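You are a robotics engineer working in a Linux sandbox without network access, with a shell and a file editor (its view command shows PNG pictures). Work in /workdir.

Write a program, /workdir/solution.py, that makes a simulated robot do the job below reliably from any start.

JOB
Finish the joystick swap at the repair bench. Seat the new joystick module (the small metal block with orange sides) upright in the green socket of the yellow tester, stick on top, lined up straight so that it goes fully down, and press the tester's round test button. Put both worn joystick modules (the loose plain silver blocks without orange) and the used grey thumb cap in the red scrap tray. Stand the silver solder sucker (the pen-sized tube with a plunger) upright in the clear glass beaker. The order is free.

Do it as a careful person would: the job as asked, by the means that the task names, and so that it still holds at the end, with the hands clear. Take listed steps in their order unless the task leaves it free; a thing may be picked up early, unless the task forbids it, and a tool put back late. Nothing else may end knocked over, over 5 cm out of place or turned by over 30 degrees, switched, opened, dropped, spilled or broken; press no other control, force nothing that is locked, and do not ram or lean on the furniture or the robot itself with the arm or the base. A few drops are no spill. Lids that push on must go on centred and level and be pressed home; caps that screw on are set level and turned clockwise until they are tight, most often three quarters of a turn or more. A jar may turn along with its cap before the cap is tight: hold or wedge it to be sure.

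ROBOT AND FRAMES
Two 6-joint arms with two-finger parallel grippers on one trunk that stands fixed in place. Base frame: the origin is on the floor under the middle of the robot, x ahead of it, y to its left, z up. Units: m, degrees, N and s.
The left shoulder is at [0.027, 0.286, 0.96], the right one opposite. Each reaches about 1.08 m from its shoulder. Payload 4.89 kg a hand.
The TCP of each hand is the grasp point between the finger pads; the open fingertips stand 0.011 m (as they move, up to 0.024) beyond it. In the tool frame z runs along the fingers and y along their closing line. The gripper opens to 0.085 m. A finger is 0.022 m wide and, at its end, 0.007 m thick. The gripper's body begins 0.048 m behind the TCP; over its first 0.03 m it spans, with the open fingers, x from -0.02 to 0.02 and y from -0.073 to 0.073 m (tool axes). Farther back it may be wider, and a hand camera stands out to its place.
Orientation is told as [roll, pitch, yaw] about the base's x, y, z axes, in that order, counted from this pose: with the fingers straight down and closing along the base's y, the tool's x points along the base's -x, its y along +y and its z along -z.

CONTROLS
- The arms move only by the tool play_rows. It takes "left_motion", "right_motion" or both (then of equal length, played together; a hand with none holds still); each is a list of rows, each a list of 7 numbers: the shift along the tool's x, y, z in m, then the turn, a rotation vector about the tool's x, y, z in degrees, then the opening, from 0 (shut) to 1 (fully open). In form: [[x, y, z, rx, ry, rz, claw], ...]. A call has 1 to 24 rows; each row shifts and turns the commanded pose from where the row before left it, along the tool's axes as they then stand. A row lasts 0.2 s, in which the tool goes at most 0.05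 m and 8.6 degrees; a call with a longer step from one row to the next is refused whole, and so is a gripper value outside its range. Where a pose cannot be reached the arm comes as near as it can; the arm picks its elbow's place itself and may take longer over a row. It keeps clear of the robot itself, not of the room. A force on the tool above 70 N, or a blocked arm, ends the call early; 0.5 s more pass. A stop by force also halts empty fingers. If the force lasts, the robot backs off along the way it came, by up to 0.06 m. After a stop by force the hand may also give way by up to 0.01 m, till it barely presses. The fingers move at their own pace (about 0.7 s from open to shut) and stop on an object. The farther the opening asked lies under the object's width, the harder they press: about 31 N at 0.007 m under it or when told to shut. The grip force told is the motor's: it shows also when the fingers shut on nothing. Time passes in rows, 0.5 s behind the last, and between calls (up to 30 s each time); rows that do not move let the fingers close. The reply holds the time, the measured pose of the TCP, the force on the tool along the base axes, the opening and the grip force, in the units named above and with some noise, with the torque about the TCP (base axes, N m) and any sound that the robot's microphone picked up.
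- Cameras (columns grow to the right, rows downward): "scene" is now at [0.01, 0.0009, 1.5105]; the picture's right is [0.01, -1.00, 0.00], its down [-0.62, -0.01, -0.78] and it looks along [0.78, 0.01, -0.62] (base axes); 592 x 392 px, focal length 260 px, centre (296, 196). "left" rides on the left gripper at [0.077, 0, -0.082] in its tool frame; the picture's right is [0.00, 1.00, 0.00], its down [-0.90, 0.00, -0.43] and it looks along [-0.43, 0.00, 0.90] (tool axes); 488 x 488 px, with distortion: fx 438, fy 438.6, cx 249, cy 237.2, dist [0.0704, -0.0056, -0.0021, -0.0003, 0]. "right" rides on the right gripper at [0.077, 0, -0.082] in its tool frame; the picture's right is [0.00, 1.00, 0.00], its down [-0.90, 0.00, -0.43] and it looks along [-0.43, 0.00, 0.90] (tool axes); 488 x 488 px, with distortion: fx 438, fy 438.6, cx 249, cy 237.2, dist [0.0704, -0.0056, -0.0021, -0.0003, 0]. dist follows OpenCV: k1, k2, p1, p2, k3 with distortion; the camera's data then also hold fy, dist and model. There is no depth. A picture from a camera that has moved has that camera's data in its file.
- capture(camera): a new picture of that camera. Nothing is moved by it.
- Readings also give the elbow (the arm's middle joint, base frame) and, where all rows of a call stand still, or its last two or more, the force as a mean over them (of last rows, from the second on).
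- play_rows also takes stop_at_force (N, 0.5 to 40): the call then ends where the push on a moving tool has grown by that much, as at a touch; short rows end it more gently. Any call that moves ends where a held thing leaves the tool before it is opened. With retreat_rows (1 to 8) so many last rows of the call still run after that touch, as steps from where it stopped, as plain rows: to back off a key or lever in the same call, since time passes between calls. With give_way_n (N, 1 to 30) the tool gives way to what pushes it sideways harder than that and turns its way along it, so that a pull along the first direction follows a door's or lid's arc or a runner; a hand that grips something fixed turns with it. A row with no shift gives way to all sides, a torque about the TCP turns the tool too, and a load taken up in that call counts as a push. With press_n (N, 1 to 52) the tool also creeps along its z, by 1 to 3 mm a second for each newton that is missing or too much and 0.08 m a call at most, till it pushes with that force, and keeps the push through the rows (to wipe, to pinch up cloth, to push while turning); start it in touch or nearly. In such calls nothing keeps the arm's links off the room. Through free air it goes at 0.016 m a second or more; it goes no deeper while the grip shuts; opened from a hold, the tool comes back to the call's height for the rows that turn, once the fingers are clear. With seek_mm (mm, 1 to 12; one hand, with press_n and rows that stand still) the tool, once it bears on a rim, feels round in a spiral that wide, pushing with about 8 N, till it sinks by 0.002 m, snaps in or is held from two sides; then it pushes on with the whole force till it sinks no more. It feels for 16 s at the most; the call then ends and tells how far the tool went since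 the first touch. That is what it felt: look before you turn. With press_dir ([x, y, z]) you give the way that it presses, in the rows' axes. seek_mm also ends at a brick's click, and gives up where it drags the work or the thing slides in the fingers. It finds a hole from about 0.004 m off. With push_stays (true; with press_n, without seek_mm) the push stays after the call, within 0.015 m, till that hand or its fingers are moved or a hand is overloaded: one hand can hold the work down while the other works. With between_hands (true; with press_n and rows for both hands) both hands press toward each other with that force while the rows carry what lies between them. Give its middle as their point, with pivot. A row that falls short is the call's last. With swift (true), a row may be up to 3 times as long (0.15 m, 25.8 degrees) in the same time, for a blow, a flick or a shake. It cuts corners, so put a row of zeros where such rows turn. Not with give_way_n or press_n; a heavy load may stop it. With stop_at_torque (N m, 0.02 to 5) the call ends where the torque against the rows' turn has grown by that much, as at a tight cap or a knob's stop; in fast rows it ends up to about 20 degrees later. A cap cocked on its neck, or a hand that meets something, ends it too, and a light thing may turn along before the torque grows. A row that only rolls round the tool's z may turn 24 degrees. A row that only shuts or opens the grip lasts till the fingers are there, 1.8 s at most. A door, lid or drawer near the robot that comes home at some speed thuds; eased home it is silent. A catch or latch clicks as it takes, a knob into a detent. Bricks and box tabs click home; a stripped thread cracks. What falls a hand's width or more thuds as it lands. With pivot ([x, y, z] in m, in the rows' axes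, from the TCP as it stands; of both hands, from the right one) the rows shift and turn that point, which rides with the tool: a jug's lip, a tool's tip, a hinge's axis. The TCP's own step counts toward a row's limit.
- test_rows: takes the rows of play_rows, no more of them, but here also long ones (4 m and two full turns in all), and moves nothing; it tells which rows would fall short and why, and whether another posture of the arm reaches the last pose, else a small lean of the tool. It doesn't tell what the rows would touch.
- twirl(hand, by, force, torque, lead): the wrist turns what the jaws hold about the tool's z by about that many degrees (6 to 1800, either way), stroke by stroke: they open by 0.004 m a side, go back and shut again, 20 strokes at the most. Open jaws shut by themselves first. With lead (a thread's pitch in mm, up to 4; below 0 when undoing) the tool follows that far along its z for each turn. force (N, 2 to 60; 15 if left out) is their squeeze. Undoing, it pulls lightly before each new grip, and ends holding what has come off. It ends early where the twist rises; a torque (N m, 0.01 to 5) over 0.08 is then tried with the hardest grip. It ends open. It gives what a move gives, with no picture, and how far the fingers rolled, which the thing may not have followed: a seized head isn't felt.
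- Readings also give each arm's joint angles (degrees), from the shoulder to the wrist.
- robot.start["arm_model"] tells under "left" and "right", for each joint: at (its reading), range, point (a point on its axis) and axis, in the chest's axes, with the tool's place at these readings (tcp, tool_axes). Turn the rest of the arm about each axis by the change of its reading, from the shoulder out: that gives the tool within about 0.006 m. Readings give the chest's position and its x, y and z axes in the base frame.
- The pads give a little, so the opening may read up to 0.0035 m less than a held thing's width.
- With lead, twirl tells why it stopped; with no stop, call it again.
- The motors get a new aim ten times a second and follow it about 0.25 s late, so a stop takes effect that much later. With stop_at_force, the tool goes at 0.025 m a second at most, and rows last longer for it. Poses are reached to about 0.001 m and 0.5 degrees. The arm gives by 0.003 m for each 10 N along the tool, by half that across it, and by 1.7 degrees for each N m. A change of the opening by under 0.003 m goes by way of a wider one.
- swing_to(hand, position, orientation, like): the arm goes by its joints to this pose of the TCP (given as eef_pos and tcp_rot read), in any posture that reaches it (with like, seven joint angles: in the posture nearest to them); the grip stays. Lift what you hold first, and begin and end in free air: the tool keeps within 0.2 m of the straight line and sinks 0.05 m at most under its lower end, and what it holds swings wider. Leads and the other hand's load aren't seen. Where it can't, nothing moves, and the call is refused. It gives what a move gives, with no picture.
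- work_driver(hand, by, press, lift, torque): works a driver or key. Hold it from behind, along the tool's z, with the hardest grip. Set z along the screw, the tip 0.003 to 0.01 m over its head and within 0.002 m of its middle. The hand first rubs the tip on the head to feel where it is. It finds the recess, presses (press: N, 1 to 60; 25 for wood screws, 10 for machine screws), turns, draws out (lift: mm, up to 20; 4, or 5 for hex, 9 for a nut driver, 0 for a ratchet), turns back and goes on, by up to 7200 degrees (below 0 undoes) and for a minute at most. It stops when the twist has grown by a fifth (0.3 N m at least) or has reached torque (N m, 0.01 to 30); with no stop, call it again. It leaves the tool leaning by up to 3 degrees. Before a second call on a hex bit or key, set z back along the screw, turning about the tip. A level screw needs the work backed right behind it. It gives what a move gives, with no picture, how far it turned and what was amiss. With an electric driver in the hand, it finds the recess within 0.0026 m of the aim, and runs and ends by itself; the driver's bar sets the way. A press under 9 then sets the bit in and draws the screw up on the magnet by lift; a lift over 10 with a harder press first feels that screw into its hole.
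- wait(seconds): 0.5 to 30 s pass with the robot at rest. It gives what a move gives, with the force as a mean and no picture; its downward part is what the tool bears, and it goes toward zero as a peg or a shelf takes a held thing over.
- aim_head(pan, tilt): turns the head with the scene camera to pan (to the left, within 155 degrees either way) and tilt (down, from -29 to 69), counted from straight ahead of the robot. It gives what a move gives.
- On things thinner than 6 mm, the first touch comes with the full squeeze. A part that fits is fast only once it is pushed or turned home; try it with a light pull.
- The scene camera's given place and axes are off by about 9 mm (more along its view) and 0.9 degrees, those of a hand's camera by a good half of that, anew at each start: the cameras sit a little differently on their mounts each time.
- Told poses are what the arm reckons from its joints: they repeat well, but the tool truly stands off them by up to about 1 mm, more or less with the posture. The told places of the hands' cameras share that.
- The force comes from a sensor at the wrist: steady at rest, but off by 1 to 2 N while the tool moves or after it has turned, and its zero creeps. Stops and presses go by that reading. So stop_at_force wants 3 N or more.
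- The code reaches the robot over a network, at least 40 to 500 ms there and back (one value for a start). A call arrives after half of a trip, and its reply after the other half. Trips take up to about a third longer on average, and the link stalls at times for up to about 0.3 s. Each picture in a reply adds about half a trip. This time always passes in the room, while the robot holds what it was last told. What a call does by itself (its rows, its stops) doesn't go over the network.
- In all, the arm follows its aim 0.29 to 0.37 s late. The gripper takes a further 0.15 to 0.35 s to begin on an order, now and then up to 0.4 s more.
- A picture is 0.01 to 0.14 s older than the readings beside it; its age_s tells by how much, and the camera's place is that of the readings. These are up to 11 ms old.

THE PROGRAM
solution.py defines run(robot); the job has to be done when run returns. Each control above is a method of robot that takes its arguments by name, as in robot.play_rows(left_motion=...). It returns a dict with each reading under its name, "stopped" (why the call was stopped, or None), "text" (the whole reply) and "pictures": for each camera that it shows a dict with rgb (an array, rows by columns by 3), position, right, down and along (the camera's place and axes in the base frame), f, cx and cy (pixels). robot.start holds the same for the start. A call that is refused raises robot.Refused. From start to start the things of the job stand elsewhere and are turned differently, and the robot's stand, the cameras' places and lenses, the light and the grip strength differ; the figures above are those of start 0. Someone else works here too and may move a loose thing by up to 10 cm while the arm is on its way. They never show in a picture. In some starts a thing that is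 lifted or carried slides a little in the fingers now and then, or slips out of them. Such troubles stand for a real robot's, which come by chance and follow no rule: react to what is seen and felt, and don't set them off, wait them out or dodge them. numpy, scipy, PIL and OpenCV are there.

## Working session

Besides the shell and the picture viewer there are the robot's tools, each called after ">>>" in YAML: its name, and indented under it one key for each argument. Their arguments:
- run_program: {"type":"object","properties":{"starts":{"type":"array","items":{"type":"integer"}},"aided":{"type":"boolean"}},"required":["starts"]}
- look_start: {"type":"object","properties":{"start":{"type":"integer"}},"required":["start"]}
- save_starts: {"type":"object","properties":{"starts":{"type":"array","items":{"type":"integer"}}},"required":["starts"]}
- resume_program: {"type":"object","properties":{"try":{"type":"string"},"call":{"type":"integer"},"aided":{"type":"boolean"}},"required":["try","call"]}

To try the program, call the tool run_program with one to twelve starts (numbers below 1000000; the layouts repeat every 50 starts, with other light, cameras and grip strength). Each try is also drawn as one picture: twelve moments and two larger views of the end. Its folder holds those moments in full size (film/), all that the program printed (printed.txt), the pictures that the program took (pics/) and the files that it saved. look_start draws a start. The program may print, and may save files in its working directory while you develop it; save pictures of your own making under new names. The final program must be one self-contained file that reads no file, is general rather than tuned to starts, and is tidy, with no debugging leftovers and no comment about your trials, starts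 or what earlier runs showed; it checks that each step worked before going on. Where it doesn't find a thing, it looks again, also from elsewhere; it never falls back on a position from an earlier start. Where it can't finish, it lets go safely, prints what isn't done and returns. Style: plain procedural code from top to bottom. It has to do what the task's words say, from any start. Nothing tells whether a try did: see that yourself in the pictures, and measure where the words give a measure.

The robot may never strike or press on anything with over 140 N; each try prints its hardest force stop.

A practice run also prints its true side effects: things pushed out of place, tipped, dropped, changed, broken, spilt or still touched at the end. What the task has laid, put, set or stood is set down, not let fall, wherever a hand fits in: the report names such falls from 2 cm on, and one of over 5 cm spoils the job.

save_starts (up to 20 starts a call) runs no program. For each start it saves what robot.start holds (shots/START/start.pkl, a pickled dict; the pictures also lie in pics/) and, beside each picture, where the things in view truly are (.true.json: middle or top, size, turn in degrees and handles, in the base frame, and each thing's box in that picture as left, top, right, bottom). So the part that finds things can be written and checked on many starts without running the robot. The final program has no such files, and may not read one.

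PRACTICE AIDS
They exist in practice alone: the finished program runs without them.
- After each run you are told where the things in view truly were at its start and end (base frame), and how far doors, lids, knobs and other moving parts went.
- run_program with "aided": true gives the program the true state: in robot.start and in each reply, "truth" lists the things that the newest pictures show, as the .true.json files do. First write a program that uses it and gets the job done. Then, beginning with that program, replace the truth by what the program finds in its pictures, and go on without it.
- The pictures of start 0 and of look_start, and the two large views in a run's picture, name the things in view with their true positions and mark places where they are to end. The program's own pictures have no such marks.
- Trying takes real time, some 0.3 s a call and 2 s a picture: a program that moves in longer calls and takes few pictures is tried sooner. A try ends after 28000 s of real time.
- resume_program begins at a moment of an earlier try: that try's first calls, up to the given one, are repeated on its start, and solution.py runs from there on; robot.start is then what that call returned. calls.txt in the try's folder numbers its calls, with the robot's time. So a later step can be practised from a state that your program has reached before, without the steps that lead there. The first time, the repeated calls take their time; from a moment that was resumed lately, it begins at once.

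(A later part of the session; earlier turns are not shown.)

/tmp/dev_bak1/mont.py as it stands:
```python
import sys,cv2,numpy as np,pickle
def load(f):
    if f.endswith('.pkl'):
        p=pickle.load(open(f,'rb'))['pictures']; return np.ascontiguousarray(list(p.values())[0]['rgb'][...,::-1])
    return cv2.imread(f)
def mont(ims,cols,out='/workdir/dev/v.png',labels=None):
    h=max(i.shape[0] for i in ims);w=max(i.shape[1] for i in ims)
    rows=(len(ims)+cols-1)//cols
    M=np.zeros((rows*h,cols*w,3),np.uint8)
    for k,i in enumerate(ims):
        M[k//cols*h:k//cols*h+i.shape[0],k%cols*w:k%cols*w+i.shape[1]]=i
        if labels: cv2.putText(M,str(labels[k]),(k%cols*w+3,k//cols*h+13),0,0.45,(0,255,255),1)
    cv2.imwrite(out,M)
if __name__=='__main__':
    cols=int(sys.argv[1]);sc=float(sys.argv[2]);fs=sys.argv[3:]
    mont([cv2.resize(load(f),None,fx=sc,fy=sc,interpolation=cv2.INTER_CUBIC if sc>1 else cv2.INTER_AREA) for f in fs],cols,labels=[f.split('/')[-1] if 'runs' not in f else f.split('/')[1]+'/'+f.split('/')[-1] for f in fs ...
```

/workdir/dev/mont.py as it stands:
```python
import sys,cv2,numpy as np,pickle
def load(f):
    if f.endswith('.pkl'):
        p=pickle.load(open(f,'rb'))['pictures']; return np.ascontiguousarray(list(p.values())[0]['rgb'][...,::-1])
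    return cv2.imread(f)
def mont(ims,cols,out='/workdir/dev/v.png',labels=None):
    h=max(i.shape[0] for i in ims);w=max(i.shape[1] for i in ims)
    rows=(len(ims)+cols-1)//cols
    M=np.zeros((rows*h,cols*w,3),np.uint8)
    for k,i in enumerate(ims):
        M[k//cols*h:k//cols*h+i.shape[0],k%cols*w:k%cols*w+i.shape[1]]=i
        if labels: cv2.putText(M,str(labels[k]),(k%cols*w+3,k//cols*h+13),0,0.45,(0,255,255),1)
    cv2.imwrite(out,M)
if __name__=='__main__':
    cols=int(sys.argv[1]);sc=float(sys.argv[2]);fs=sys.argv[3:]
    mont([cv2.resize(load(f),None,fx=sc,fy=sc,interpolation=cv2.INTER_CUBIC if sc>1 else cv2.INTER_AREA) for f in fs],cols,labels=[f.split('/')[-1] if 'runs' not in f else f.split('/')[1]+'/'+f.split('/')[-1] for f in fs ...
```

View /workdir/dev/v.png

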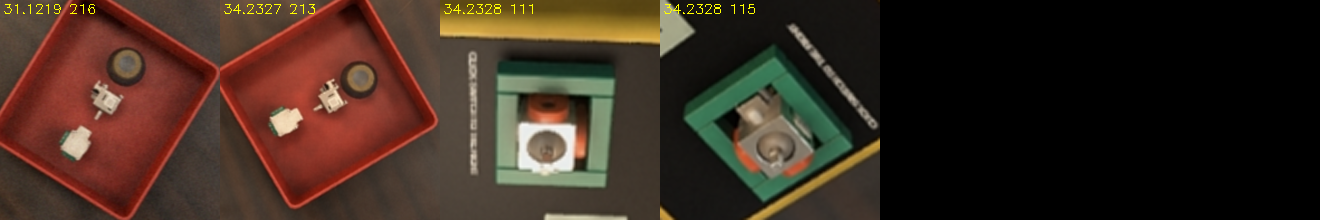

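>>> run_program:
  starts: [3435,3436,3437,3438,3439,3440,3441,3442,3443,3444,3445,3446]

```text
start 3435: the program ran to its end; ended at 521 s after 243 calls; force stops 0; side effects: none; picture: runs/035_start3435/film.png
truly, at the start (base frame, m): new joystick module middle [0.588, 0.022, 0.861], turned 159.0 degrees; tester socket top [0.47, 0.208, 0.878], turned -90.0 degrees; worn joystick module middle [0.812, -0.099, 0.866], turned -114.0 degrees; scrap tray top [0.517, -0.101, 0.852], turned -63.0 degrees; worn joystick module middle [0.618, -0.032, 0.857], turned -90.0 degrees; used thumb cap middle [0.331, 0.016, 0.859], turned 82.0 degrees; solder sucker middle [0.758, -0.133, 0.865], turned -82.0 degrees; water beaker middle [0.353, 0.13, 0.897], turned 144.0 degrees; flux tin lid middle [0.788, 0.375, 0.867], turned -90.0 degrees; pry tool middle [0.666, 0.195, 0.852], turned -94.0 degrees; tweezers middle [0.641, 0.182, 0.853], turned -90.0 degrees; case screw middle [0.767, 0.313, 0.853], turned -3.0 degrees; case screw middle [0.766, 0.297, 0.853], turned -148.0 degrees; tweezers leg middle [0.646, 0.18, 0.853], turned to -0.0 degrees (shut 0.0, open 4.0); flux tin middle [0.788, 0.375, 0.859], turned -90.0 degrees; screw tray middle [0.774, 0.302, 0.854], turned -90.0 degrees
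truly, at the end (base frame, m): new joystick module middle [0.47, 0.208, 0.889], turned -91.0 degrees; tester socket top [0.47, 0.208, 0.878], turned -90.0 degrees; drift tester test button middle [0.448, 0.148, 0.88], slid to -0.0 (shut 0.0, open 0.002); worn joystick module middle [0.506, -0.078, 0.863], turned 117.0 degrees; scrap tray top [0.517, -0.101, 0.852], turned -63.0 degrees; worn joystick module middle [0.518, -0.102, 0.859], turned -153.0 degrees; used thumb cap middle [0.53, -0.126, 0.861], turned -46.0 degrees; solder sucker middle [0.344, 0.13, 0.922], turned -115.0 degrees; water beaker middle [0.354, 0.13, 0.897], turned 143.0 degrees; solder sucker plunger middle [0.293, 0.145, 1.02], slid to -0.0 (shut 0.0, open 0.036); board brush middle [0.595, 0.65, 0.867], turned -10.0 degrees; solder sucker release button middle [0.328, 0.133, 0.976], slid to -0.0 (shut 0.0, open 0.002)
truly, parts that move: tweezers leg turns from 0 (shut) to 4 (open) degrees: -0 at the start, -0 to -0 on the way, -0 at the end; drift tester test button slides from 0 (shut) to 2 (open) mm: -0 at the start, -0 to 1.4 on the way, -0 at the end; long jaw clamp screw turns from 0 (shut) to 720 (open) degrees: 1.3 at the start, 1.3 to 1.3 on the way, 1.3 at the end; holder cradle turns from 0 (shut) to 40 (open) degrees: -0 at the start, -0 to -0 on the way, -0 at the end; short holder jaw slides from 0 (shut) to 1 (open) mm: 0 at the start, 0 to 0 on the way, 0 at the end; short jaw clamp screw turns from 0 (shut) to 63 (open) degrees: 1.5 at the start, 1.5 to 1.5 on the way, 1.5 at the end; long holder jaw slides from 0 (shut) to 8 (open) mm: 0 at the start, 0 to 0 on the way, 0 at the end; solder sucker plunger slides from 0 (shut) to 36 (open) mm: -0 at the start, -0 to -0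 on the way, -0 at the end
Trouble: the fingers did not get hold of the thumb cap
Trouble: nothing new lies in the tray
The job is done.

start 3436: the program ran to its end; ended at 402 s after 205 calls; force stops 0; side effects: none; picture: runs/035_start3436/film.png
truly, at the start (base frame, m): new joystick module middle [0.631, 0.063, 0.861], turned -177.0 degrees; tester socket top [0.52, 0.208, 0.878], turned -90.0 degrees; drift tester test button middle [0.498, 0.148, 0.88], slid to -0.0 (shut 0.0, open 0.002); worn joystick module middle [0.862, -0.099, 0.866], turned -114.0 degrees; scrap tray top [0.575, -0.175, 0.852], turned 7.0 degrees; worn joystick module middle [0.668, -0.032, 0.857], turned -90.0 degrees; used thumb cap middle [0.486, 0.06, 0.859], turned 10.0 degrees; solder sucker middle [0.808, -0.133, 0.865], turned -82.0 degrees; water beaker middle [0.489, -0.057, 0.897], turned -38.0 degrees; scrap tray middle [0.575, -0.175, 0.867], turned 7.0 degrees; stick drift tester middle [0.52, 0.17, 0.867], turned -90.0 degrees; solder sucker plunger middle [0.698, -0.149, 0.865], slid to -0.0 (shut 0.0, open 0.036); solder sucker release button middle [0.753, -0.141, 0.876], slid to -0.0 (shut 0.0, open 0.002); tweezers middle [0.691, 0.182, 0.853], turned -90.0 degrees
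truly, at the end (base frame, m): tester socket top [0.52, 0.208, 0.878], turned -90.0 degrees; worn joystick module middle [0.604, -0.171, 0.863], turned -173.0 degrees; scrap tray top [0.575, -0.175, 0.852], turned 7.0 degrees; worn joystick module middle [0.574, -0.175, 0.859], turned -83.0 degrees; used thumb cap middle [0.55, -0.18, 0.861], turned 131.0 degrees; solder sucker middle [0.484, -0.05, 0.921], turned -103.0 degrees; water beaker middle [0.489, -0.057, 0.897], turned -38.0 degrees
truly, parts that move: drift tester test button slides from 0 (shut) to 2 (open) mm: -0 at the start, -0 to 1.3 on the way, -0 at the end; solder sucker plunger slides from 0 (shut) to 36 (open) mm: -0 at the start, -0 to -0 on the way, -0 at the end; solder sucker release button slides from 0 (shut) to 2 (open) mm: -0 at the start, -0 to -0 on the way, -0 at the end; tweezers leg turns from 0 (shut) to 4 (open) degrees: -0 at the start, -0 to -0 on the way, -0 at the end; holder cradle turns from 0 (shut) to 40 (open) degrees: -0 at the start, -0 to -0 on the way, -0 at the end; long holder jaw slides from 0 (shut) to 8 (open) mm: 0 at the start, 0 to 0 on the way, 0 at the end; long jaw clamp screw turns from 0 (shut) to 720 (open) degrees: 1.3 at the start, 1.3 to 1.3 on the way, 1.3 at the end; short jaw clamp screw turns from 0 (shut) to 63 (open) degrees: 1.5 at the start, 1.5 to 1.5 on the way, 1.5 at the end
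The job is done.

start 3437: the program ran to its end; ended at 416 s after 209 calls; force stops 0; side effects: none; picture: runs/035_start3437/film.png
truly, at the start (base frame, m): new joystick module middle [0.583, 0.268, 0.861], turned -99.0 degrees; tester socket top [0.52, 0.208, 0.878], turned -90.0 degrees; drift tester test button middle [0.498, 0.148, 0.88], slid to -0.0 (shut 0.0, open 0.002); worn joystick module middle [0.862, -0.099, 0.866], turned -114.0 degrees; scrap tray top [0.62, -0.121, 0.852], turned -77.0 degrees; worn joystick module middle [0.668, -0.032, 0.857], turned -90.0 degrees; used thumb cap middle [0.415, 0.198, 0.859], turned 114.0 degrees; solder sucker middle [0.808, -0.133, 0.865], turned -82.0 degrees; water beaker middle [0.366, -0.007, 0.897], turned 98.0 degrees; stick drift tester middle [0.52, 0.17, 0.867], turned -90.0 degrees; tweezers middle [0.691, 0.182, 0.853], turned -90.0 degrees; tweezers leg middle [0.696, 0.18, 0.853], turned to -0.0 degrees (shut 0.0, open 4.0); pry tool middle [0.716, 0.195, 0.852], turned -94.0 degrees
truly, at the end (base frame, m): new joystick module middle [0.52, 0.208, 0.889], turned -91.0 degrees; tester socket top [0.52, 0.208, 0.878], turned -90.0 degrees; drift tester test button middle [0.498, 0.148, 0.88], slid to -0.0 (shut 0.0, open 0.002); worn joystick module middle [0.613, -0.094, 0.863], turned -77.0 degrees; scrap tray top [0.62, -0.121, 0.852], turned -77.0 degrees; worn joystick module middle [0.62, -0.121, 0.859], turned -76.0 degrees; used thumb cap middle [0.626, -0.149, 0.861], turned 167.0 degrees; solder sucker middle [0.359, -0.002, 0.922], turned -97.0 degrees; water beaker middle [0.367, -0.007, 0.897], turned 98.0 degrees
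truly, parts that move: drift tester test button slides from 0 (shut) to 2 (open) mm: -0 at the start, -0 to 1.3 on the way, -0 at the end; tweezers leg turns from 0 (shut) to 4 (open) degrees: -0 at the start, -0 to -0 on the way, -0 at the end; holder cradle turns from 0 (shut) to 40 (open) degrees: -0 at the start, -0 to -0 on the way, -0 at the end; long holder jaw slides from 0 (shut) to 8 (open) mm: 0 at the start, 0 to 0 on the way, 0 at the end; long jaw clamp screw turns from 0 (shut) to 720 (open) degrees: 1.3 at the start, 1.3 to 1.3 on the way, 1.3 at the end; solder sucker plunger slides from 0 (shut) to 36 (open) mm: -0 at the start, -0 to -0 on the way, -0 at the end; solder sucker release button slides from 0 (shut) to 2 (open) mm: -0 at the start, -0 to -0 on the way, -0 at the end; short jaw clamp screw turns from 0 (shut) to 63 (open) degrees: 1.5 at the start, 1.5 to 1.5 on the way, 1.5 at the end
The job is done.

start 3438: the program ran to its end; ended at 407 s after 204 calls; force stops 0; side effects: none; picture: runs/035_start3438/film.png
truly, at the start (base frame, m): new joystick module middle [0.613, -0.025, 0.861], turned 91.0 degrees; tester socket top [0.52, 0.158, 0.878], turned -90.0 degrees; drift tester test button middle [0.498, 0.098, 0.88], slid to -0.0 (shut 0.0, open 0.002); worn joystick module middle [0.862, -0.149, 0.866], turned -114.0 degrees; scrap tray top [0.572, -0.187, 0.852], turned -66.0 degrees; worn joystick module middle [0.668, -0.082, 0.857], turned -90.0 degrees; used thumb cap middle [0.36, -0.028, 0.859], turned 91.0 degrees; solder sucker middle [0.808, -0.183, 0.865], turned -82.0 degrees; water beaker middle [0.422, -0.113, 0.897], turned 124.0 degrees; stick drift tester middle [0.52, 0.12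, 0.867], turned -90.0 degrees; tweezers middle [0.691, 0.132, 0.853], turned -90.0 degrees; tweezers leg middle [0.696, 0.13, 0.853], turned to -0.0 degrees (shut 0.0, open 4.0); pry tool middle [0.716, 0.145, 0.852], turned -94.0 degrees; case screw middle [0.816, 0.247, 0.853], turned -148.0 degrees; case screw middle [0.817, 0.263, 0.853], turned -3.0 degrees; screw tray middle [0.824, 0.252, 0.854], turned -90.0 degrees
truly, at the end (base frame, m): new joystick module middle [0.52, 0.158, 0.889], turned -89.0 degrees; tester socket top [0.52, 0.158, 0.878], turned -90.0 degrees; worn joystick module middle [0.562, -0.162, 0.863], turned 113.0 degrees; scrap tray top [0.572, -0.187, 0.852], turned -66.0 degrees; worn joystick module middle [0.572, -0.187, 0.859], turned -157.0 degrees; used thumb cap middle [0.583, -0.212, 0.861], turned 40.0 degrees; solder sucker middle [0.414, -0.106, 0.921], turned -103.0 degrees; water beaker middle [0.422, -0.113, 0.897], turned 124.0 degrees
truly, parts that move: drift tester test button slides from 0 (shut) to 2 (open) mm: -0 at the start, -0 to 1.4 on the way, -0 at the end; tweezers leg turns from 0 (shut) to 4 (open) degrees: -0 at the start, -0 to -0 on the way, -0 at the end; long holder jaw slides from 0 (shut) to 8 (open) mm: 0 at the start, 0 to 0 on the way, 0 at the end; long jaw clamp screw turns from 0 (shut) to 720 (open) degrees: 1.3 at the start, 1.3 to 1.3 on the way, 1.3 at the end; solder sucker plunger slides from 0 (shut) to 36 (open) mm: -0 at the start, -0 to -0 on the way, -0 at the end; solder sucker release button slides from 0 (shut) to 2 (open) mm: -0 at the start, -0 to -0 on the way, -0 at the end; holder cradle turns from 0 (shut) to 40 (open) degrees: -0 at the start, -0 to -0 on the way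, -0 at the end; forceps arm turns from 0 (shut) to 32 (open) degrees: 0 at the start, 0 to 0 on the way, 0 at the end
The job is done.

start 3439: the program ran to its end; ended at 458 s after 204 calls; force stops 0; side effects: none; picture: runs/035_start3439/film.png
truly, at the start (base frame, m): new joystick module middle [0.629, 0.035, 0.861], turned 83.0 degrees; tester socket top [0.52, 0.108, 0.878], turned -90.0 degrees; drift tester test button middle [0.498, 0.048, 0.88], slid to -0.0 (shut 0.0, open 0.002); worn joystick module middle [0.862, -0.199, 0.866], turned -114.0 degrees; scrap tray top [0.573, -0.191, 0.852], turned 103.0 degrees; worn joystick module middle [0.668, -0.132, 0.857], turned -90.0 degrees; used thumb cap middle [0.543, -0.059, 0.859], turned 130.0 degrees; solder sucker middle [0.808, -0.233, 0.865], turned -82.0 degrees; water beaker middle [0.444, -0.156, 0.897], turned 120.0 degrees; scrap tray middle [0.573, -0.191, 0.867], turned 103.0 degrees; solder sucker plunger middle [0.698, -0.249, 0.865], slid to -0.0 (shut 0.0, open 0.036); stick drift tester middle [0.52, 0.07, 0.867], turned -90.0 degrees; solder sucker release button middle [0.753, -0.241, 0.876], slid to -0.0 (shut 0.0, open 0.002); joystick carton middle [0.786, -0.187, 0.866], turned -92.0 degrees; ring forceps middle [0.811, -0.262, 0.857], turned -90.0 degrees; forceps arm middle [0.799, -0.281, 0.857], turned to 0.0 degrees (shut 0.0, open 32.0)
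truly, at the end (base frame, m): tester socket top [0.52, 0.108, 0.878], turned -90.0 degrees; worn joystick module middle [0.568, -0.165, 0.863], turned 104.0 degrees; scrap tray top [0.573, -0.191, 0.852], turned 103.0 degrees; worn joystick module middle [0.574, -0.191, 0.859], turned -168.0 degrees; used thumb cap middle [0.58, -0.217, 0.861], turned 53.0 degrees; solder sucker middle [0.437, -0.15, 0.921], turned -108.0 degrees; water beaker middle [0.444, -0.156, 0.897], turned 120.0 degrees; solder sucker plunger middle [0.388, -0.126, 1.019], slid to -0.0 (shut 0.0, open 0.036); board brush middle [0.645, 0.55, 0.867], turned -10.0 degrees; solder sucker release button middle [0.422, -0.141, 0.975], slid to -0.0 (shut 0.0, open 0.002)
truly, parts that move: drift tester test button slides from 0 (shut) to 2 (open) mm: -0 at the start, -0 to 1.4 on the way, -0 at the end; solder sucker plunger slides from 0 (shut) to 36 (open) mm: -0 at the start, -0 to -0 on the way, -0 at the end; solder sucker release button slides from 0 (shut) to 2 (open) mm: -0 at the start, -0 to -0 on the way, -0 at the end; forceps arm turns from 0 (shut) to 32 (open) degrees: 0 at the start, 0 to 0 on the way, 0 at the end; tweezers leg turns from 0 (shut) to 4 (open) degrees: -0 at the start, -0 to -0 on the way, -0 at the end; long jaw clamp screw turns from 0 (shut) to 720 (open) degrees: 1.3 at the start, 1.3 to 1.3 on the way, 1.3 at the end; long holder jaw slides from 0 (shut) to 8 (open) mm: 0 at the start, 0 to 0 on the way, 0 at the end; holder cradle turns from 0 (shut) to 40 (open) degrees: -0 at the start, -0 to -0 on the way, -0 at the end
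The job is done.

start 3440: the program ran to its end; ended at 484 s after 251 calls; force stops 0; side effects: none; picture: runs/035_start3440/film.png
truly, at the start (base frame, m): new joystick module middle [0.7, -0.018, 0.861], turned 81.0 degrees; tester socket top [0.52, 0.108, 0.878], turned -90.0 degrees; drift tester test button middle [0.498, 0.048, 0.88], slid to -0.0 (shut 0.0, open 0.002); worn joystick module middle [0.862, -0.199, 0.866], turned -114.0 degrees; scrap tray top [0.577, -0.24, 0.852], turned -34.0 degrees; worn joystick module middle [0.668, -0.132, 0.857], turned -90.0 degrees; used thumb cap middle [0.358, 0.136, 0.859], turned -39.0 degrees; solder sucker middle [0.808, -0.233, 0.865], turned -82.0 degrees; water beaker middle [0.375, -0.044, 0.897], turned -9.0 degrees; scrap tray middle [0.577, -0.24, 0.867], turned -34.0 degrees; solder sucker plunger middle [0.698, -0.249, 0.865], slid to -0.0 (shut 0.0, open 0.036); solder sucker release button middle [0.753, -0.241, 0.876], slid to -0.0 (shut 0.0, open 0.002); stick drift tester middle [0.52, 0.07, 0.867], turned -90.0 degrees; joystick carton middle [0.786, -0.187, 0.866], turned -92.0 degrees; ring forceps middle [0.811, -0.262, 0.857], turned -90.0 degrees; forceps arm middle [0.799, -0.281, 0.857], turned to 0.0 degrees (shut 0.0, open 32.0)
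truly, at the end (base frame, m): new joystick module middle [0.521, 0.109, 0.889], turned -91.0 degrees; tester socket top [0.521, 0.108, 0.878], turned -91.0 degrees; drift tester test button middle [0.499, 0.048, 0.88], slid to -0.0 (shut 0.0, open 0.002); worn joystick module middle [0.555, -0.224, 0.863], turned 146.0 degrees; scrap tray top [0.577, -0.24, 0.852], turned -34.0 degrees; worn joystick module middle [0.578, -0.24, 0.859], turned -124.0 degrees; used thumb cap middle [0.601, -0.255, 0.861], turned -119.0 degrees; solder sucker middle [0.368, -0.042, 0.92], turned -98.0 degrees; water beaker middle [0.375, -0.044, 0.897], turned -9.0 degrees; board brush middle [0.645, 0.55, 0.867], turned -10.0 degrees
truly, parts that move: drift tester test button slides from 0 (shut) to 2 (open) mm: -0 at the start, -0 to 1.4 on the way, -0 at the end; solder sucker plunger slides from 0 (shut) to 36 (open) mm: -0 at the start, -0 to -0 on the way, -0 at the end; solder sucker release button slides from 0 (shut) to 2 (open) mm: -0 at the start, -0 to -0 on the way, -0 at the end; forceps arm turns from 0 (shut) to 32 (open) degrees: 0 at the start, 0 to 0 on the way, 0 at the end; tweezers leg turns from 0 (shut) to 4 (open) degrees: -0 at the start, -0 to -0 on the way, -0 at the end; long jaw clamp screw turns from 0 (shut) to 720 (open) degrees: 1.3 at the start, 1.3 to 1.3 on the way, 1.3 at the end; long holder jaw slides from 0 (shut) to 8 (open) mm: 0 at the start, 0 to 0 on the way, 0 at the end; holder cradle turns from 0 (shut) to 40 (open) degrees: -0 at the start, -0 to -0 on the way, -0 at the end
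Trouble: the held module and the socket cannot be made out
Trouble: the module does not sit right in the socket
The job is done.

start 3441: the program ran to its end; ended at 577 s after 240 calls; force stops 0; side effects: none; picture: runs/035_start3441/film.png
truly, at the start (base frame, m): new joystick module middle [0.549, 0.073, 0.861], turned 60.0 degrees; tester socket top [0.52, 0.208, 0.878], turned -90.0 degrees; drift tester test button middle [0.498, 0.148, 0.88], slid to -0.0 (shut 0.0, open 0.002); worn joystick module middle [0.862, -0.099, 0.866], turned -114.0 degrees; scrap tray top [0.579, -0.163, 0.852], turned 76.0 degrees; worn joystick module middle [0.668, -0.032, 0.857], turned -90.0 degrees; used thumb cap middle [0.517, 0.025, 0.859], turned -139.0 degrees; solder sucker middle [0.808, -0.133, 0.865], turned -82.0 degrees; water beaker middle [0.393, -0.097, 0.897], turned -69.0 degrees; stick drift tester middle [0.52, 0.17, 0.867], turned -90.0 degrees; tweezers middle [0.691, 0.182, 0.853], turned -90.0 degrees; tweezers leg middle [0.696, 0.18, 0.853], turned to -0.0 degrees (shut 0.0, open 4.0); pry tool middle [0.716, 0.195, 0.852], turned -94.0 degrees; scrap tray middle [0.579, -0.163, 0.867], turned 76.0 degrees
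truly, at the end (base frame, m): tester socket top [0.52, 0.208, 0.878], turned -90.0 degrees; worn joystick module middle [0.586, -0.136, 0.863], turned -104.0 degrees; scrap tray top [0.579, -0.163, 0.852], turned 76.0 degrees; worn joystick module middle [0.579, -0.163, 0.859], turned -13.0 degrees; used thumb cap middle [0.573, -0.192, 0.861], turned -94.0 degrees; solder sucker middle [0.387, -0.098, 0.921], turned -118.0 degrees; water beaker middle [0.393, -0.097, 0.897], turned -69.0 degrees
truly, parts that move: drift tester test button slides from 0 (shut) to 2 (open) mm: -0 at the start, -0 to 1.4 on the way, -0 at the end; tweezers leg turns from 0 (shut) to 4 (open) degrees: -0 at the start, -0 to -0 on the way, -0 at the end; holder cradle turns from 0 (shut) to 40 (open) degrees: -0 at the start, -0 to -0 on the way, -0 at the end; long holder jaw slides from 0 (shut) to 8 (open) mm: 0 at the start, 0 to 0 on the way, 0 at the end; long jaw clamp screw turns from 0 (shut) to 720 (open) degrees: 1.3 at the start, 1.3 to 1.3 on the way, 1.3 at the end; solder sucker plunger slides from 0 (shut) to 36 (open) mm: -0 at the start, -0 to -0 on the way, -0 at the end; solder sucker release button slides from 0 (shut) to 2 (open) mm: -0 at the start, -0 to -0 on the way, -0 at the end; short jaw clamp screw turns from 0 (shut) to 63 (open) degrees: 1.5 at the start, 1.5 to 1.5 on the way, 1.5 at the end
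Trouble: the fingers did not get hold of the thumb cap
Trouble: nothing new lies in the tray
The job is done.

start 3442: the program ran to its end; ended at 509 s after 225 calls; force stops 0; side effects: none; picture: runs/035_start3442/film.png
truly, at the start (base frame, m): new joystick module middle [0.57, -0.072, 0.861], turned 178.0 degrees; tester socket top [0.47, 0.158, 0.878], turned -90.0 degrees; drift tester test button middle [0.448, 0.098, 0.88], slid to -0.0 (shut 0.0, open 0.002); worn joystick module middle [0.812, -0.149, 0.866], turned -114.0 degrees; scrap tray top [0.539, -0.2, 0.852], turned -70.0 degrees; worn joystick module middle [0.618, -0.082, 0.857], turned -90.0 degrees; used thumb cap middle [0.381, 0.078, 0.859], turned -103.0 degrees; solder sucker middle [0.758, -0.183, 0.865], turned -82.0 degrees; water beaker middle [0.324, -0.016, 0.897], turned -75.0 degrees; scrap tray middle [0.539, -0.2, 0.867], turned -70.0 degrees; solder sucker plunger middle [0.648, -0.199, 0.865], slid to -0.0 (shut 0.0, open 0.036); solder sucker release button middle [0.703, -0.191, 0.876], slid to -0.0 (shut 0.0, open 0.002); joystick carton middle [0.736, -0.137, 0.866], turned -92.0 degrees; stick drift tester middle [0.47, 0.12, 0.867], turned -90.0 degrees; ring forceps middle [0.761, -0.212, 0.857], turned -90.0 degrees; forceps arm middle [0.749, -0.231, 0.857], turned to 0.0 degrees (shut 0.0, open 32.0)
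truly, at the end (base frame, m): new joystick module middle [0.47, 0.158, 0.889], turned -91.0 degrees; tester socket top [0.47, 0.158, 0.878], turned -90.0 degrees; drift tester test button middle [0.448, 0.098, 0.88], slid to -0.0 (shut 0.0, open 0.002); worn joystick module middle [0.53, -0.174, 0.863], turned 111.0 degrees; scrap tray top [0.539, -0.2, 0.852], turned -70.0 degrees; worn joystick module middle [0.539, -0.2, 0.859], turned -159.0 degrees; used thumb cap middle [0.549, -0.226, 0.861], turned 2.0 degrees; solder sucker middle [0.317, -0.014, 0.921], turned -92.0 degrees; water beaker middle [0.324, -0.016, 0.897], turned -75.0 degrees; board brush middle [0.595, 0.6, 0.867], turned -10.0 degrees
truly, parts that move: drift tester test button slides from 0 (shut) to 2 (open) mm: -0 at the start, -0 to 1.3 on the way, -0 at the end; solder sucker plunger slides from 0 (shut) to 36 (open) mm: -0 at the start, -0 to -0 on the way, -0 at the end; solder sucker release button slides from 0 (shut) to 2 (open) mm: -0 at the start, -0 to -0 on the way, -0 at the end; forceps arm turns from 0 (shut) to 32 (open) degrees: 0 at the start, 0 to 0 on the way, 0 at the end; tweezers leg turns from 0 (shut) to 4 (open) degrees: -0 at the start, -0 to -0 on the way, -0 at the end; long jaw clamp screw turns from 0 (shut) to 720 (open) degrees: 1.3 at the start, 1.3 to 1.3 on the way, 1.3 at the end; holder cradle turns from 0 (shut) to 40 (open) degrees: -0 at the start, -0 to -0 on the way, -0 at the end; long holder jaw slides from 0 (shut) to 8 (open) mm: 0 at the start, 0 to 0 on the way, 0 at the end
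Trouble: the solder sucker left the fingers
Trouble: stopped in row 1 (right hand): the held thing left the tool; the commanded pose is now the measured one
The job is done.

start 3443: the program ran to its end; ended at 408 s after 204 calls; force stops 0; side effects: none; picture: runs/035_start3443/film.png
truly, at the start (base frame, m): new joystick module middle [0.356, 0.001, 0.861], turned -138.0 degrees; tester socket top [0.47, 0.108, 0.878], turned -90.0 degrees; drift tester test button middle [0.448, 0.048, 0.88], slid to -0.0 (shut 0.0, open 0.002); worn joystick module middle [0.812, -0.199, 0.866], turned -114.0 degrees; scrap tray top [0.541, -0.271, 0.852], turned -79.0 degrees; worn joystick module middle [0.618, -0.132, 0.857], turned -90.0 degrees; used thumb cap middle [0.448, 0.168, 0.859], turned -170.0 degrees; solder sucker middle [0.758, -0.233, 0.865], turned -82.0 degrees; water beaker middle [0.348, -0.265, 0.897], turned 125.0 degrees; scrap tray middle [0.541, -0.271, 0.867], turned -79.0 degrees; solder sucker plunger middle [0.648, -0.249, 0.865], slid to -0.0 (shut 0.0, open 0.036); solder sucker release button middle [0.703, -0.241, 0.876], slid to -0.0 (shut 0.0, open 0.002); stick drift tester middle [0.47, 0.07, 0.867], turned -90.0 degrees; joystick carton middle [0.736, -0.187, 0.866], turned -92.0 degrees; ring forceps middle [0.761, -0.262, 0.857], turned -90.0 degrees; forceps arm middle [0.749, -0.281, 0.857], turned to 0.0 degrees (shut 0.0, open 32.0)
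truly, at the end (base frame, m): new joystick module middle [0.47, 0.108, 0.889], turned -90.0 degrees; tester socket top [0.47, 0.108, 0.878], turned -90.0 degrees; worn joystick module middle [0.537, -0.245, 0.863], turned 101.0 degrees; scrap tray top [0.541, -0.271, 0.852], turned -79.0 degrees; worn joystick module middle [0.541, -0.27, 0.859], turned -171.0 degrees; used thumb cap middle [0.546, -0.299, 0.861], turned 21.0 degrees; solder sucker middle [0.34, -0.261, 0.921], turned -129.0 degrees; water beaker middle [0.348, -0.265, 0.897], turned 125.0 degrees; solder sucker plunger middle [0.293, -0.235, 1.019], slid to -0.0 (shut 0.0, open 0.036); solder sucker release button middle [0.324, -0.255, 0.975], slid to -0.0 (shut 0.0, open 0.002); board brush middle [0.595, 0.55, 0.867], turned -10.0 degrees
truly, parts that move: drift tester test button slides from 0 (shut) to 2 (open) mm: -0 at the start, -0 to 1.3 on the way, -0 at the end; solder sucker plunger slides from 0 (shut) to 36 (open) mm: -0 at the start, -0 to -0 on the way, -0 at the end; solder sucker release button slides from 0 (shut) to 2 (open) mm: -0 at the start, -0 to -0 on the way, -0 at the end; forceps arm turns from 0 (shut) to 32 (open) degrees: 0 at the start, 0 to 0 on the way, -0 at the end; tweezers leg turns from 0 (shut) to 4 (open) degrees: -0 at the start, -0 to -0 on the way, -0 at the end; long jaw clamp screw turns from 0 (shut) to 720 (open) degrees: 1.3 at the start, 1.3 to 1.3 on the way, 1.3 at the end; long holder jaw slides from 0 (shut) to 8 (open) mm: 0 at the start, 0 to 0 on the way, 0 at the end; holder cradle turns from 0 (shut) to 40 (open) degrees: -0 at the start, -0 to -0 on the way, -0 at the end
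The job is done.

start 3444: the program ran to its end; ended at 423 s after 201 calls; force stops 0; side effects: none; picture: runs/035_start3444/film.png
truly, at the start (base frame, m): new joystick module middle [0.43, 0.128, 0.861], turned 111.0 degrees; tester socket top [0.52, 0.158, 0.878], turned -90.0 degrees; drift tester test button middle [0.498, 0.098, 0.88], slid to -0.0 (shut 0.0, open 0.002); worn joystick module middle [0.862, -0.149, 0.866], turned -114.0 degrees; scrap tray top [0.576, -0.101, 0.852], turned -113.0 degrees; worn joystick module middle [0.668, -0.082, 0.857], turned -90.0 degrees; used thumb cap middle [0.373, -0.021, 0.859], turned 130.0 degrees; solder sucker middle [0.808, -0.183, 0.865], turned -82.0 degrees; water beaker middle [0.378, -0.209, 0.897], turned -55.0 degrees; stick drift tester middle [0.52, 0.12, 0.867], turned -90.0 degrees; tweezers middle [0.691, 0.132, 0.853], turned -90.0 degrees; tweezers leg middle [0.696, 0.13, 0.853], turned to -0.0 degrees (shut 0.0, open 4.0); pry tool middle [0.716, 0.145, 0.852], turned -94.0 degrees; scrap tray middle [0.576, -0.101, 0.867], turned -113.0 degrees
truly, at the end (base frame, m): tester socket top [0.52, 0.158, 0.878], turned -90.0 degrees; scrap tray top [0.576, -0.101, 0.852], turned -113.0 degrees; used thumb cap middle [0.566, -0.125, 0.861], turned 174.0 degrees; solder sucker middle [0.372, -0.206, 0.921], turned -121.0 degrees; water beaker middle [0.378, -0.209, 0.897], turned -55.0 degrees; solder sucker plunger middle [0.326, -0.178, 1.019], slid to -0.0 (shut 0.0, open 0.036); solder sucker release button middle [0.358, -0.197, 0.975], slid to -0.0 (shut 0.0, open 0.002); board brush middle [0.645, 0.6, 0.867], turned -10.0 degrees
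truly, parts that move: drift tester test button slides from 0 (shut) to 2 (open) mm: -0 at the start, -0 to 1.4 on the way, -0 at the end; tweezers leg turns from 0 (shut) to 4 (open) degrees: -0 at the start, -0 to -0 on the way, -0 at the end; long holder jaw slides from 0 (shut) to 8 (open) mm: 0 at the start, 0 to 0 on the way, 0 at the end; long jaw clamp screw turns from 0 (shut) to 720 (open) degrees: 1.3 at the start, 1.3 to 1.3 on the way, 1.3 at the end; solder sucker plunger slides from 0 (shut) to 36 (open) mm: -0 at the start, -0 to -0 on the way, -0 at the end; holder cradle turns from 0 (shut) to 40 (open) degrees: -0 at the start, -0 to -0 on the way, -0 at the end; solder sucker release button slides from 0 (shut) to 2 (open) mm: -0 at the start, -0 to -0 on the way, -0 at the end; forceps arm turns from 0 (shut) to 32 (open) degrees: 0 at the start, 0 to 0 on the way, 0 at the end
The job is done.

start 3445: the program ran to its end; ended at 883 s after 431 calls; force stops 0; side effects: none; picture: runs/035_start3445/film.png
truly, at the start (base frame, m): new joystick module middle [0.416, 0.111, 0.861], turned 102.0 degrees; tester socket top [0.52, 0.208, 0.878], turned -90.0 degrees; drift tester test button middle [0.498, 0.148, 0.88], slid to -0.0 (shut 0.0, open 0.002); worn joystick module middle [0.862, -0.099, 0.866], turned -114.0 degrees; scrap tray top [0.63, -0.13, 0.852], turned 3.0 degrees; worn joystick module middle [0.668, -0.032, 0.857], turned -90.0 degrees; used thumb cap middle [0.358, 0.102, 0.859], turned 128.0 degrees; solder sucker middle [0.808, -0.133, 0.865], turned -82.0 degrees; water beaker middle [0.485, -0.103, 0.897], turned 132.0 degrees; stick drift tester middle [0.52, 0.17, 0.867], turned -90.0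 degrees; scrap tray middle [0.63, -0.13, 0.867], turned 3.0 degrees
truly, at the end (base frame, m): tester socket top [0.52, 0.208, 0.878], turned -90.0 degrees; worn joystick module middle [0.656, -0.127, 0.863], turned -177.0 degrees; scrap tray top [0.63, -0.13, 0.852], turned 3.0 degrees; worn joystick module middle [0.629, -0.129, 0.859], turned -176.0 degrees; used thumb cap middle [0.601, -0.131, 0.861], turned 75.0 degrees; solder sucker middle [0.476, -0.101, 0.921], turned -117.0 degrees; water beaker middle [0.485, -0.103, 0.897], turned 132.0 degrees
truly, parts that move: drift tester test button slides from 0 (shut) to 2 (open) mm: -0 at the start, -0 to 1.4 on the way, -0 at the end; tweezers leg turns from 0 (shut) to 4 (open) degrees: -0 at the start, -0 to -0 on the way, -0 at the end; holder cradle turns from 0 (shut) to 40 (open) degrees: -0 at the start, -0 to -0 on the way, -0 at the end; long holder jaw slides from 0 (shut) to 8 (open) mm: 0 at the start, 0 to 0 on the way, 0 at the end; long jaw clamp screw turns from 0 (shut) to 720 (open) degrees: 1.3 at the start, 1.3 to 1.3 on the way, 1.3 at the end; solder sucker plunger slides from 0 (shut) to 36 (open) mm: -0 at the start, -0 to -0 on the way, -0 at the end; solder sucker release button slides from 0 (shut) to 2 (open) mm: -0 at the start, -0 to -0 on the way, -0 at the end; short jaw clamp screw turns from 0 (shut) to 63 (open) degrees: 1.5 at the start, 1.5 to 1.5 on the way, 1.5 at the end
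Trouble: the new module left the fingers
Trouble: the module does not sit right in the socket
Trouble: the fingers did not get hold of the thumb cap
Trouble: nothing new lies in the tray
The job is done.

start 3446: the program ran to its end; ended at 400 s after 208 calls; force stops 0; side effects: none; picture: runs/035_start3446/film.png
truly, at the start (base frame, m): new joystick module middle [0.37, -0.004, 0.861], turned -84.0 degrees; tester socket top [0.52, 0.108, 0.878], turned -90.0 degrees; drift tester test button middle [0.498, 0.048, 0.88], slid to -0.0 (shut 0.0, open 0.002); worn joystick module middle [0.862, -0.199, 0.866], turned -114.0 degrees; scrap tray top [0.407, -0.274, 0.852], turned -84.0 degrees; worn joystick module middle [0.668, -0.132, 0.857], turned -90.0 degrees; used thumb cap middle [0.594, 0.035, 0.859], turned -111.0 degrees; solder sucker middle [0.808, -0.233, 0.865], turned -82.0 degrees; water beaker middle [0.4, -0.142, 0.897], turned 40.0 degrees; scrap tray middle [0.407, -0.274, 0.867], turned -84.0 degrees; solder sucker plunger middle [0.698, -0.249, 0.865], slid to -0.0 (shut 0.0, open 0.036); stick drift tester middle [0.52, 0.07, 0.867], turned -90.0 degrees; solder sucker release button middle [0.753, -0.241, 0.876], slid to -0.0 (shut 0.0, open 0.002); forceps arm middle [0.799, -0.281, 0.857], turned to 0.0 degrees (shut 0.0, open 32.0); ring forceps middle [0.811, -0.262, 0.857], turned -90.0 degrees
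truly, at the end (base frame, m): new joystick module middle [0.521, 0.107, 0.889], turned -89.0 degrees; tester socket top [0.52, 0.108, 0.878], turned -90.0 degrees; drift tester test button middle [0.498, 0.048, 0.88], slid to -0.0 (shut 0.0, open 0.002); worn joystick module middle [0.406, -0.248, 0.863], turned -84.0 degrees; scrap tray top [0.407, -0.274, 0.852], turned -84.0 degrees; worn joystick module middle [0.408, -0.273, 0.859], turned -175.0 degrees; used thumb cap middle [0.411, -0.302, 0.861], turned 166.0 degrees; solder sucker middle [0.394, -0.139, 0.921], turned -118.0 degrees; water beaker middle [0.4, -0.142, 0.897], turned 40.0 degrees; scrap tray middle [0.407, -0.274, 0.867], turned -84.0 degrees; solder sucker plunger middle [0.343, -0.121, 1.019], slid to -0.0 (shut 0.0, open 0.036); board brush middle [0.645, 0.55, 0.867], turned -10.0 degrees; solder sucker release button middle [0.377, -0.135, 0.975], slid to -0.0 (shut 0.0, open 0.002)
truly, parts that move: drift tester test button slides from 0 (shut) to 2 (open) mm: -0 at the start, -0 to 1.4 on the way, -0 at the end; solder sucker plunger slides from 0 (shut) to 36 (open) mm: -0 at the start, -0 to -0 on the way, -0 at the end; solder sucker release button slides from 0 (shut) to 2 (open) mm: -0 at the start, -0 to -0 on the way, -0 at the end; forceps arm turns from 0 (shut) to 32 (open) degrees: 0 at the start, 0 to 0 on the way, 0 at the end; tweezers leg turns from 0 (shut) to 4 (open) degrees: -0 at the start, -0 to -0 on the way, -0 at the end; long jaw clamp screw turns from 0 (shut) to 720 (open) degrees: 1.3 at the start, 1.3 to 1.3 on the way, 1.3 at the end; long holder jaw slides from 0 (shut) to 8 (open) mm: 0 at the start, 0 to 0 on the way, 0 at the end; short jaw clamp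 screw turns from 0 (shut) to 63 (open) degrees: 1.5 at the start, 1.5 to 1.5 on the way, 1.5 at the end
The job is done.
```

```bash
cd /workdir/dev; python3 chk.py 35.3436:0.52,0.208 35.3439:0.52,0.108 35.3441:0.52,0.208 35.3444:0.52,0.158:0.576,-0.101 35.3445:0.52,0.208 35.3437:0.52,0.208; cat chk.py; head -5 /workdir/runs/035_start3435/calls.txt | cut -c1-300
```

```text
# chk.py RUN.START:sx,sy[:tx,ty] ...  close views of socket and tray from a try's own pictures
import sys,glob,json,cv2,numpy as np
from mont import mont
from lv import rd
def pics(run):
    for f in sorted(glob.glob(rd(run)+'/pics/*.json')):
        if 'scene' in f or 'true' in f: continue
        yield f[:-5]+'.png',json.load(open(f))
def loc(c,p):
    return np.array([c['right'],c['down'],c['along']])@(np.array(p)-c['position'])
def crop(f,c,p,half,size=220):
    l=loc(c,p);u=(c['cx']+c['f']*l[0]/l[2],c['cy']+c['f']*l[1]/l[2]);n=int(2*half*c['f']/l[2])
    return cv2.resize(cv2.getRectSubPix(cv2.imread(f),(n,n),u),(size,size),interpolation=cv2.INTER_CUBIC)
if __name__=='__main__':
    ims=[];lab=[]
    for a in sys.argv[1:]:
        run,*ps=a.split(':');P=list(pics(run))
        for k,p in enumerate(ps):
            if not p: continue
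            p=[*map(float,p.split(',')),(0.885,0.86)[k]]
            S=[(f,c) for f,c in P if np.hypot(*loc(c,p)[:2])<0.02 and loc(c,p)[2]<(0.24,0.34)[k]]
            for f,c in S[(-2,-1)[k]:]: ims.append(crop(f,c,p,(0.028,0.07)[k]));lab.append(run+' '+f.split('/')[-1][:3])
    mont(ims,6,labels=lab)
1 2.8 s play_rows
2 4.8 s play_rows
3 5.0 s capture
4 7.1 s play_rows
5 7.3 s capture
```

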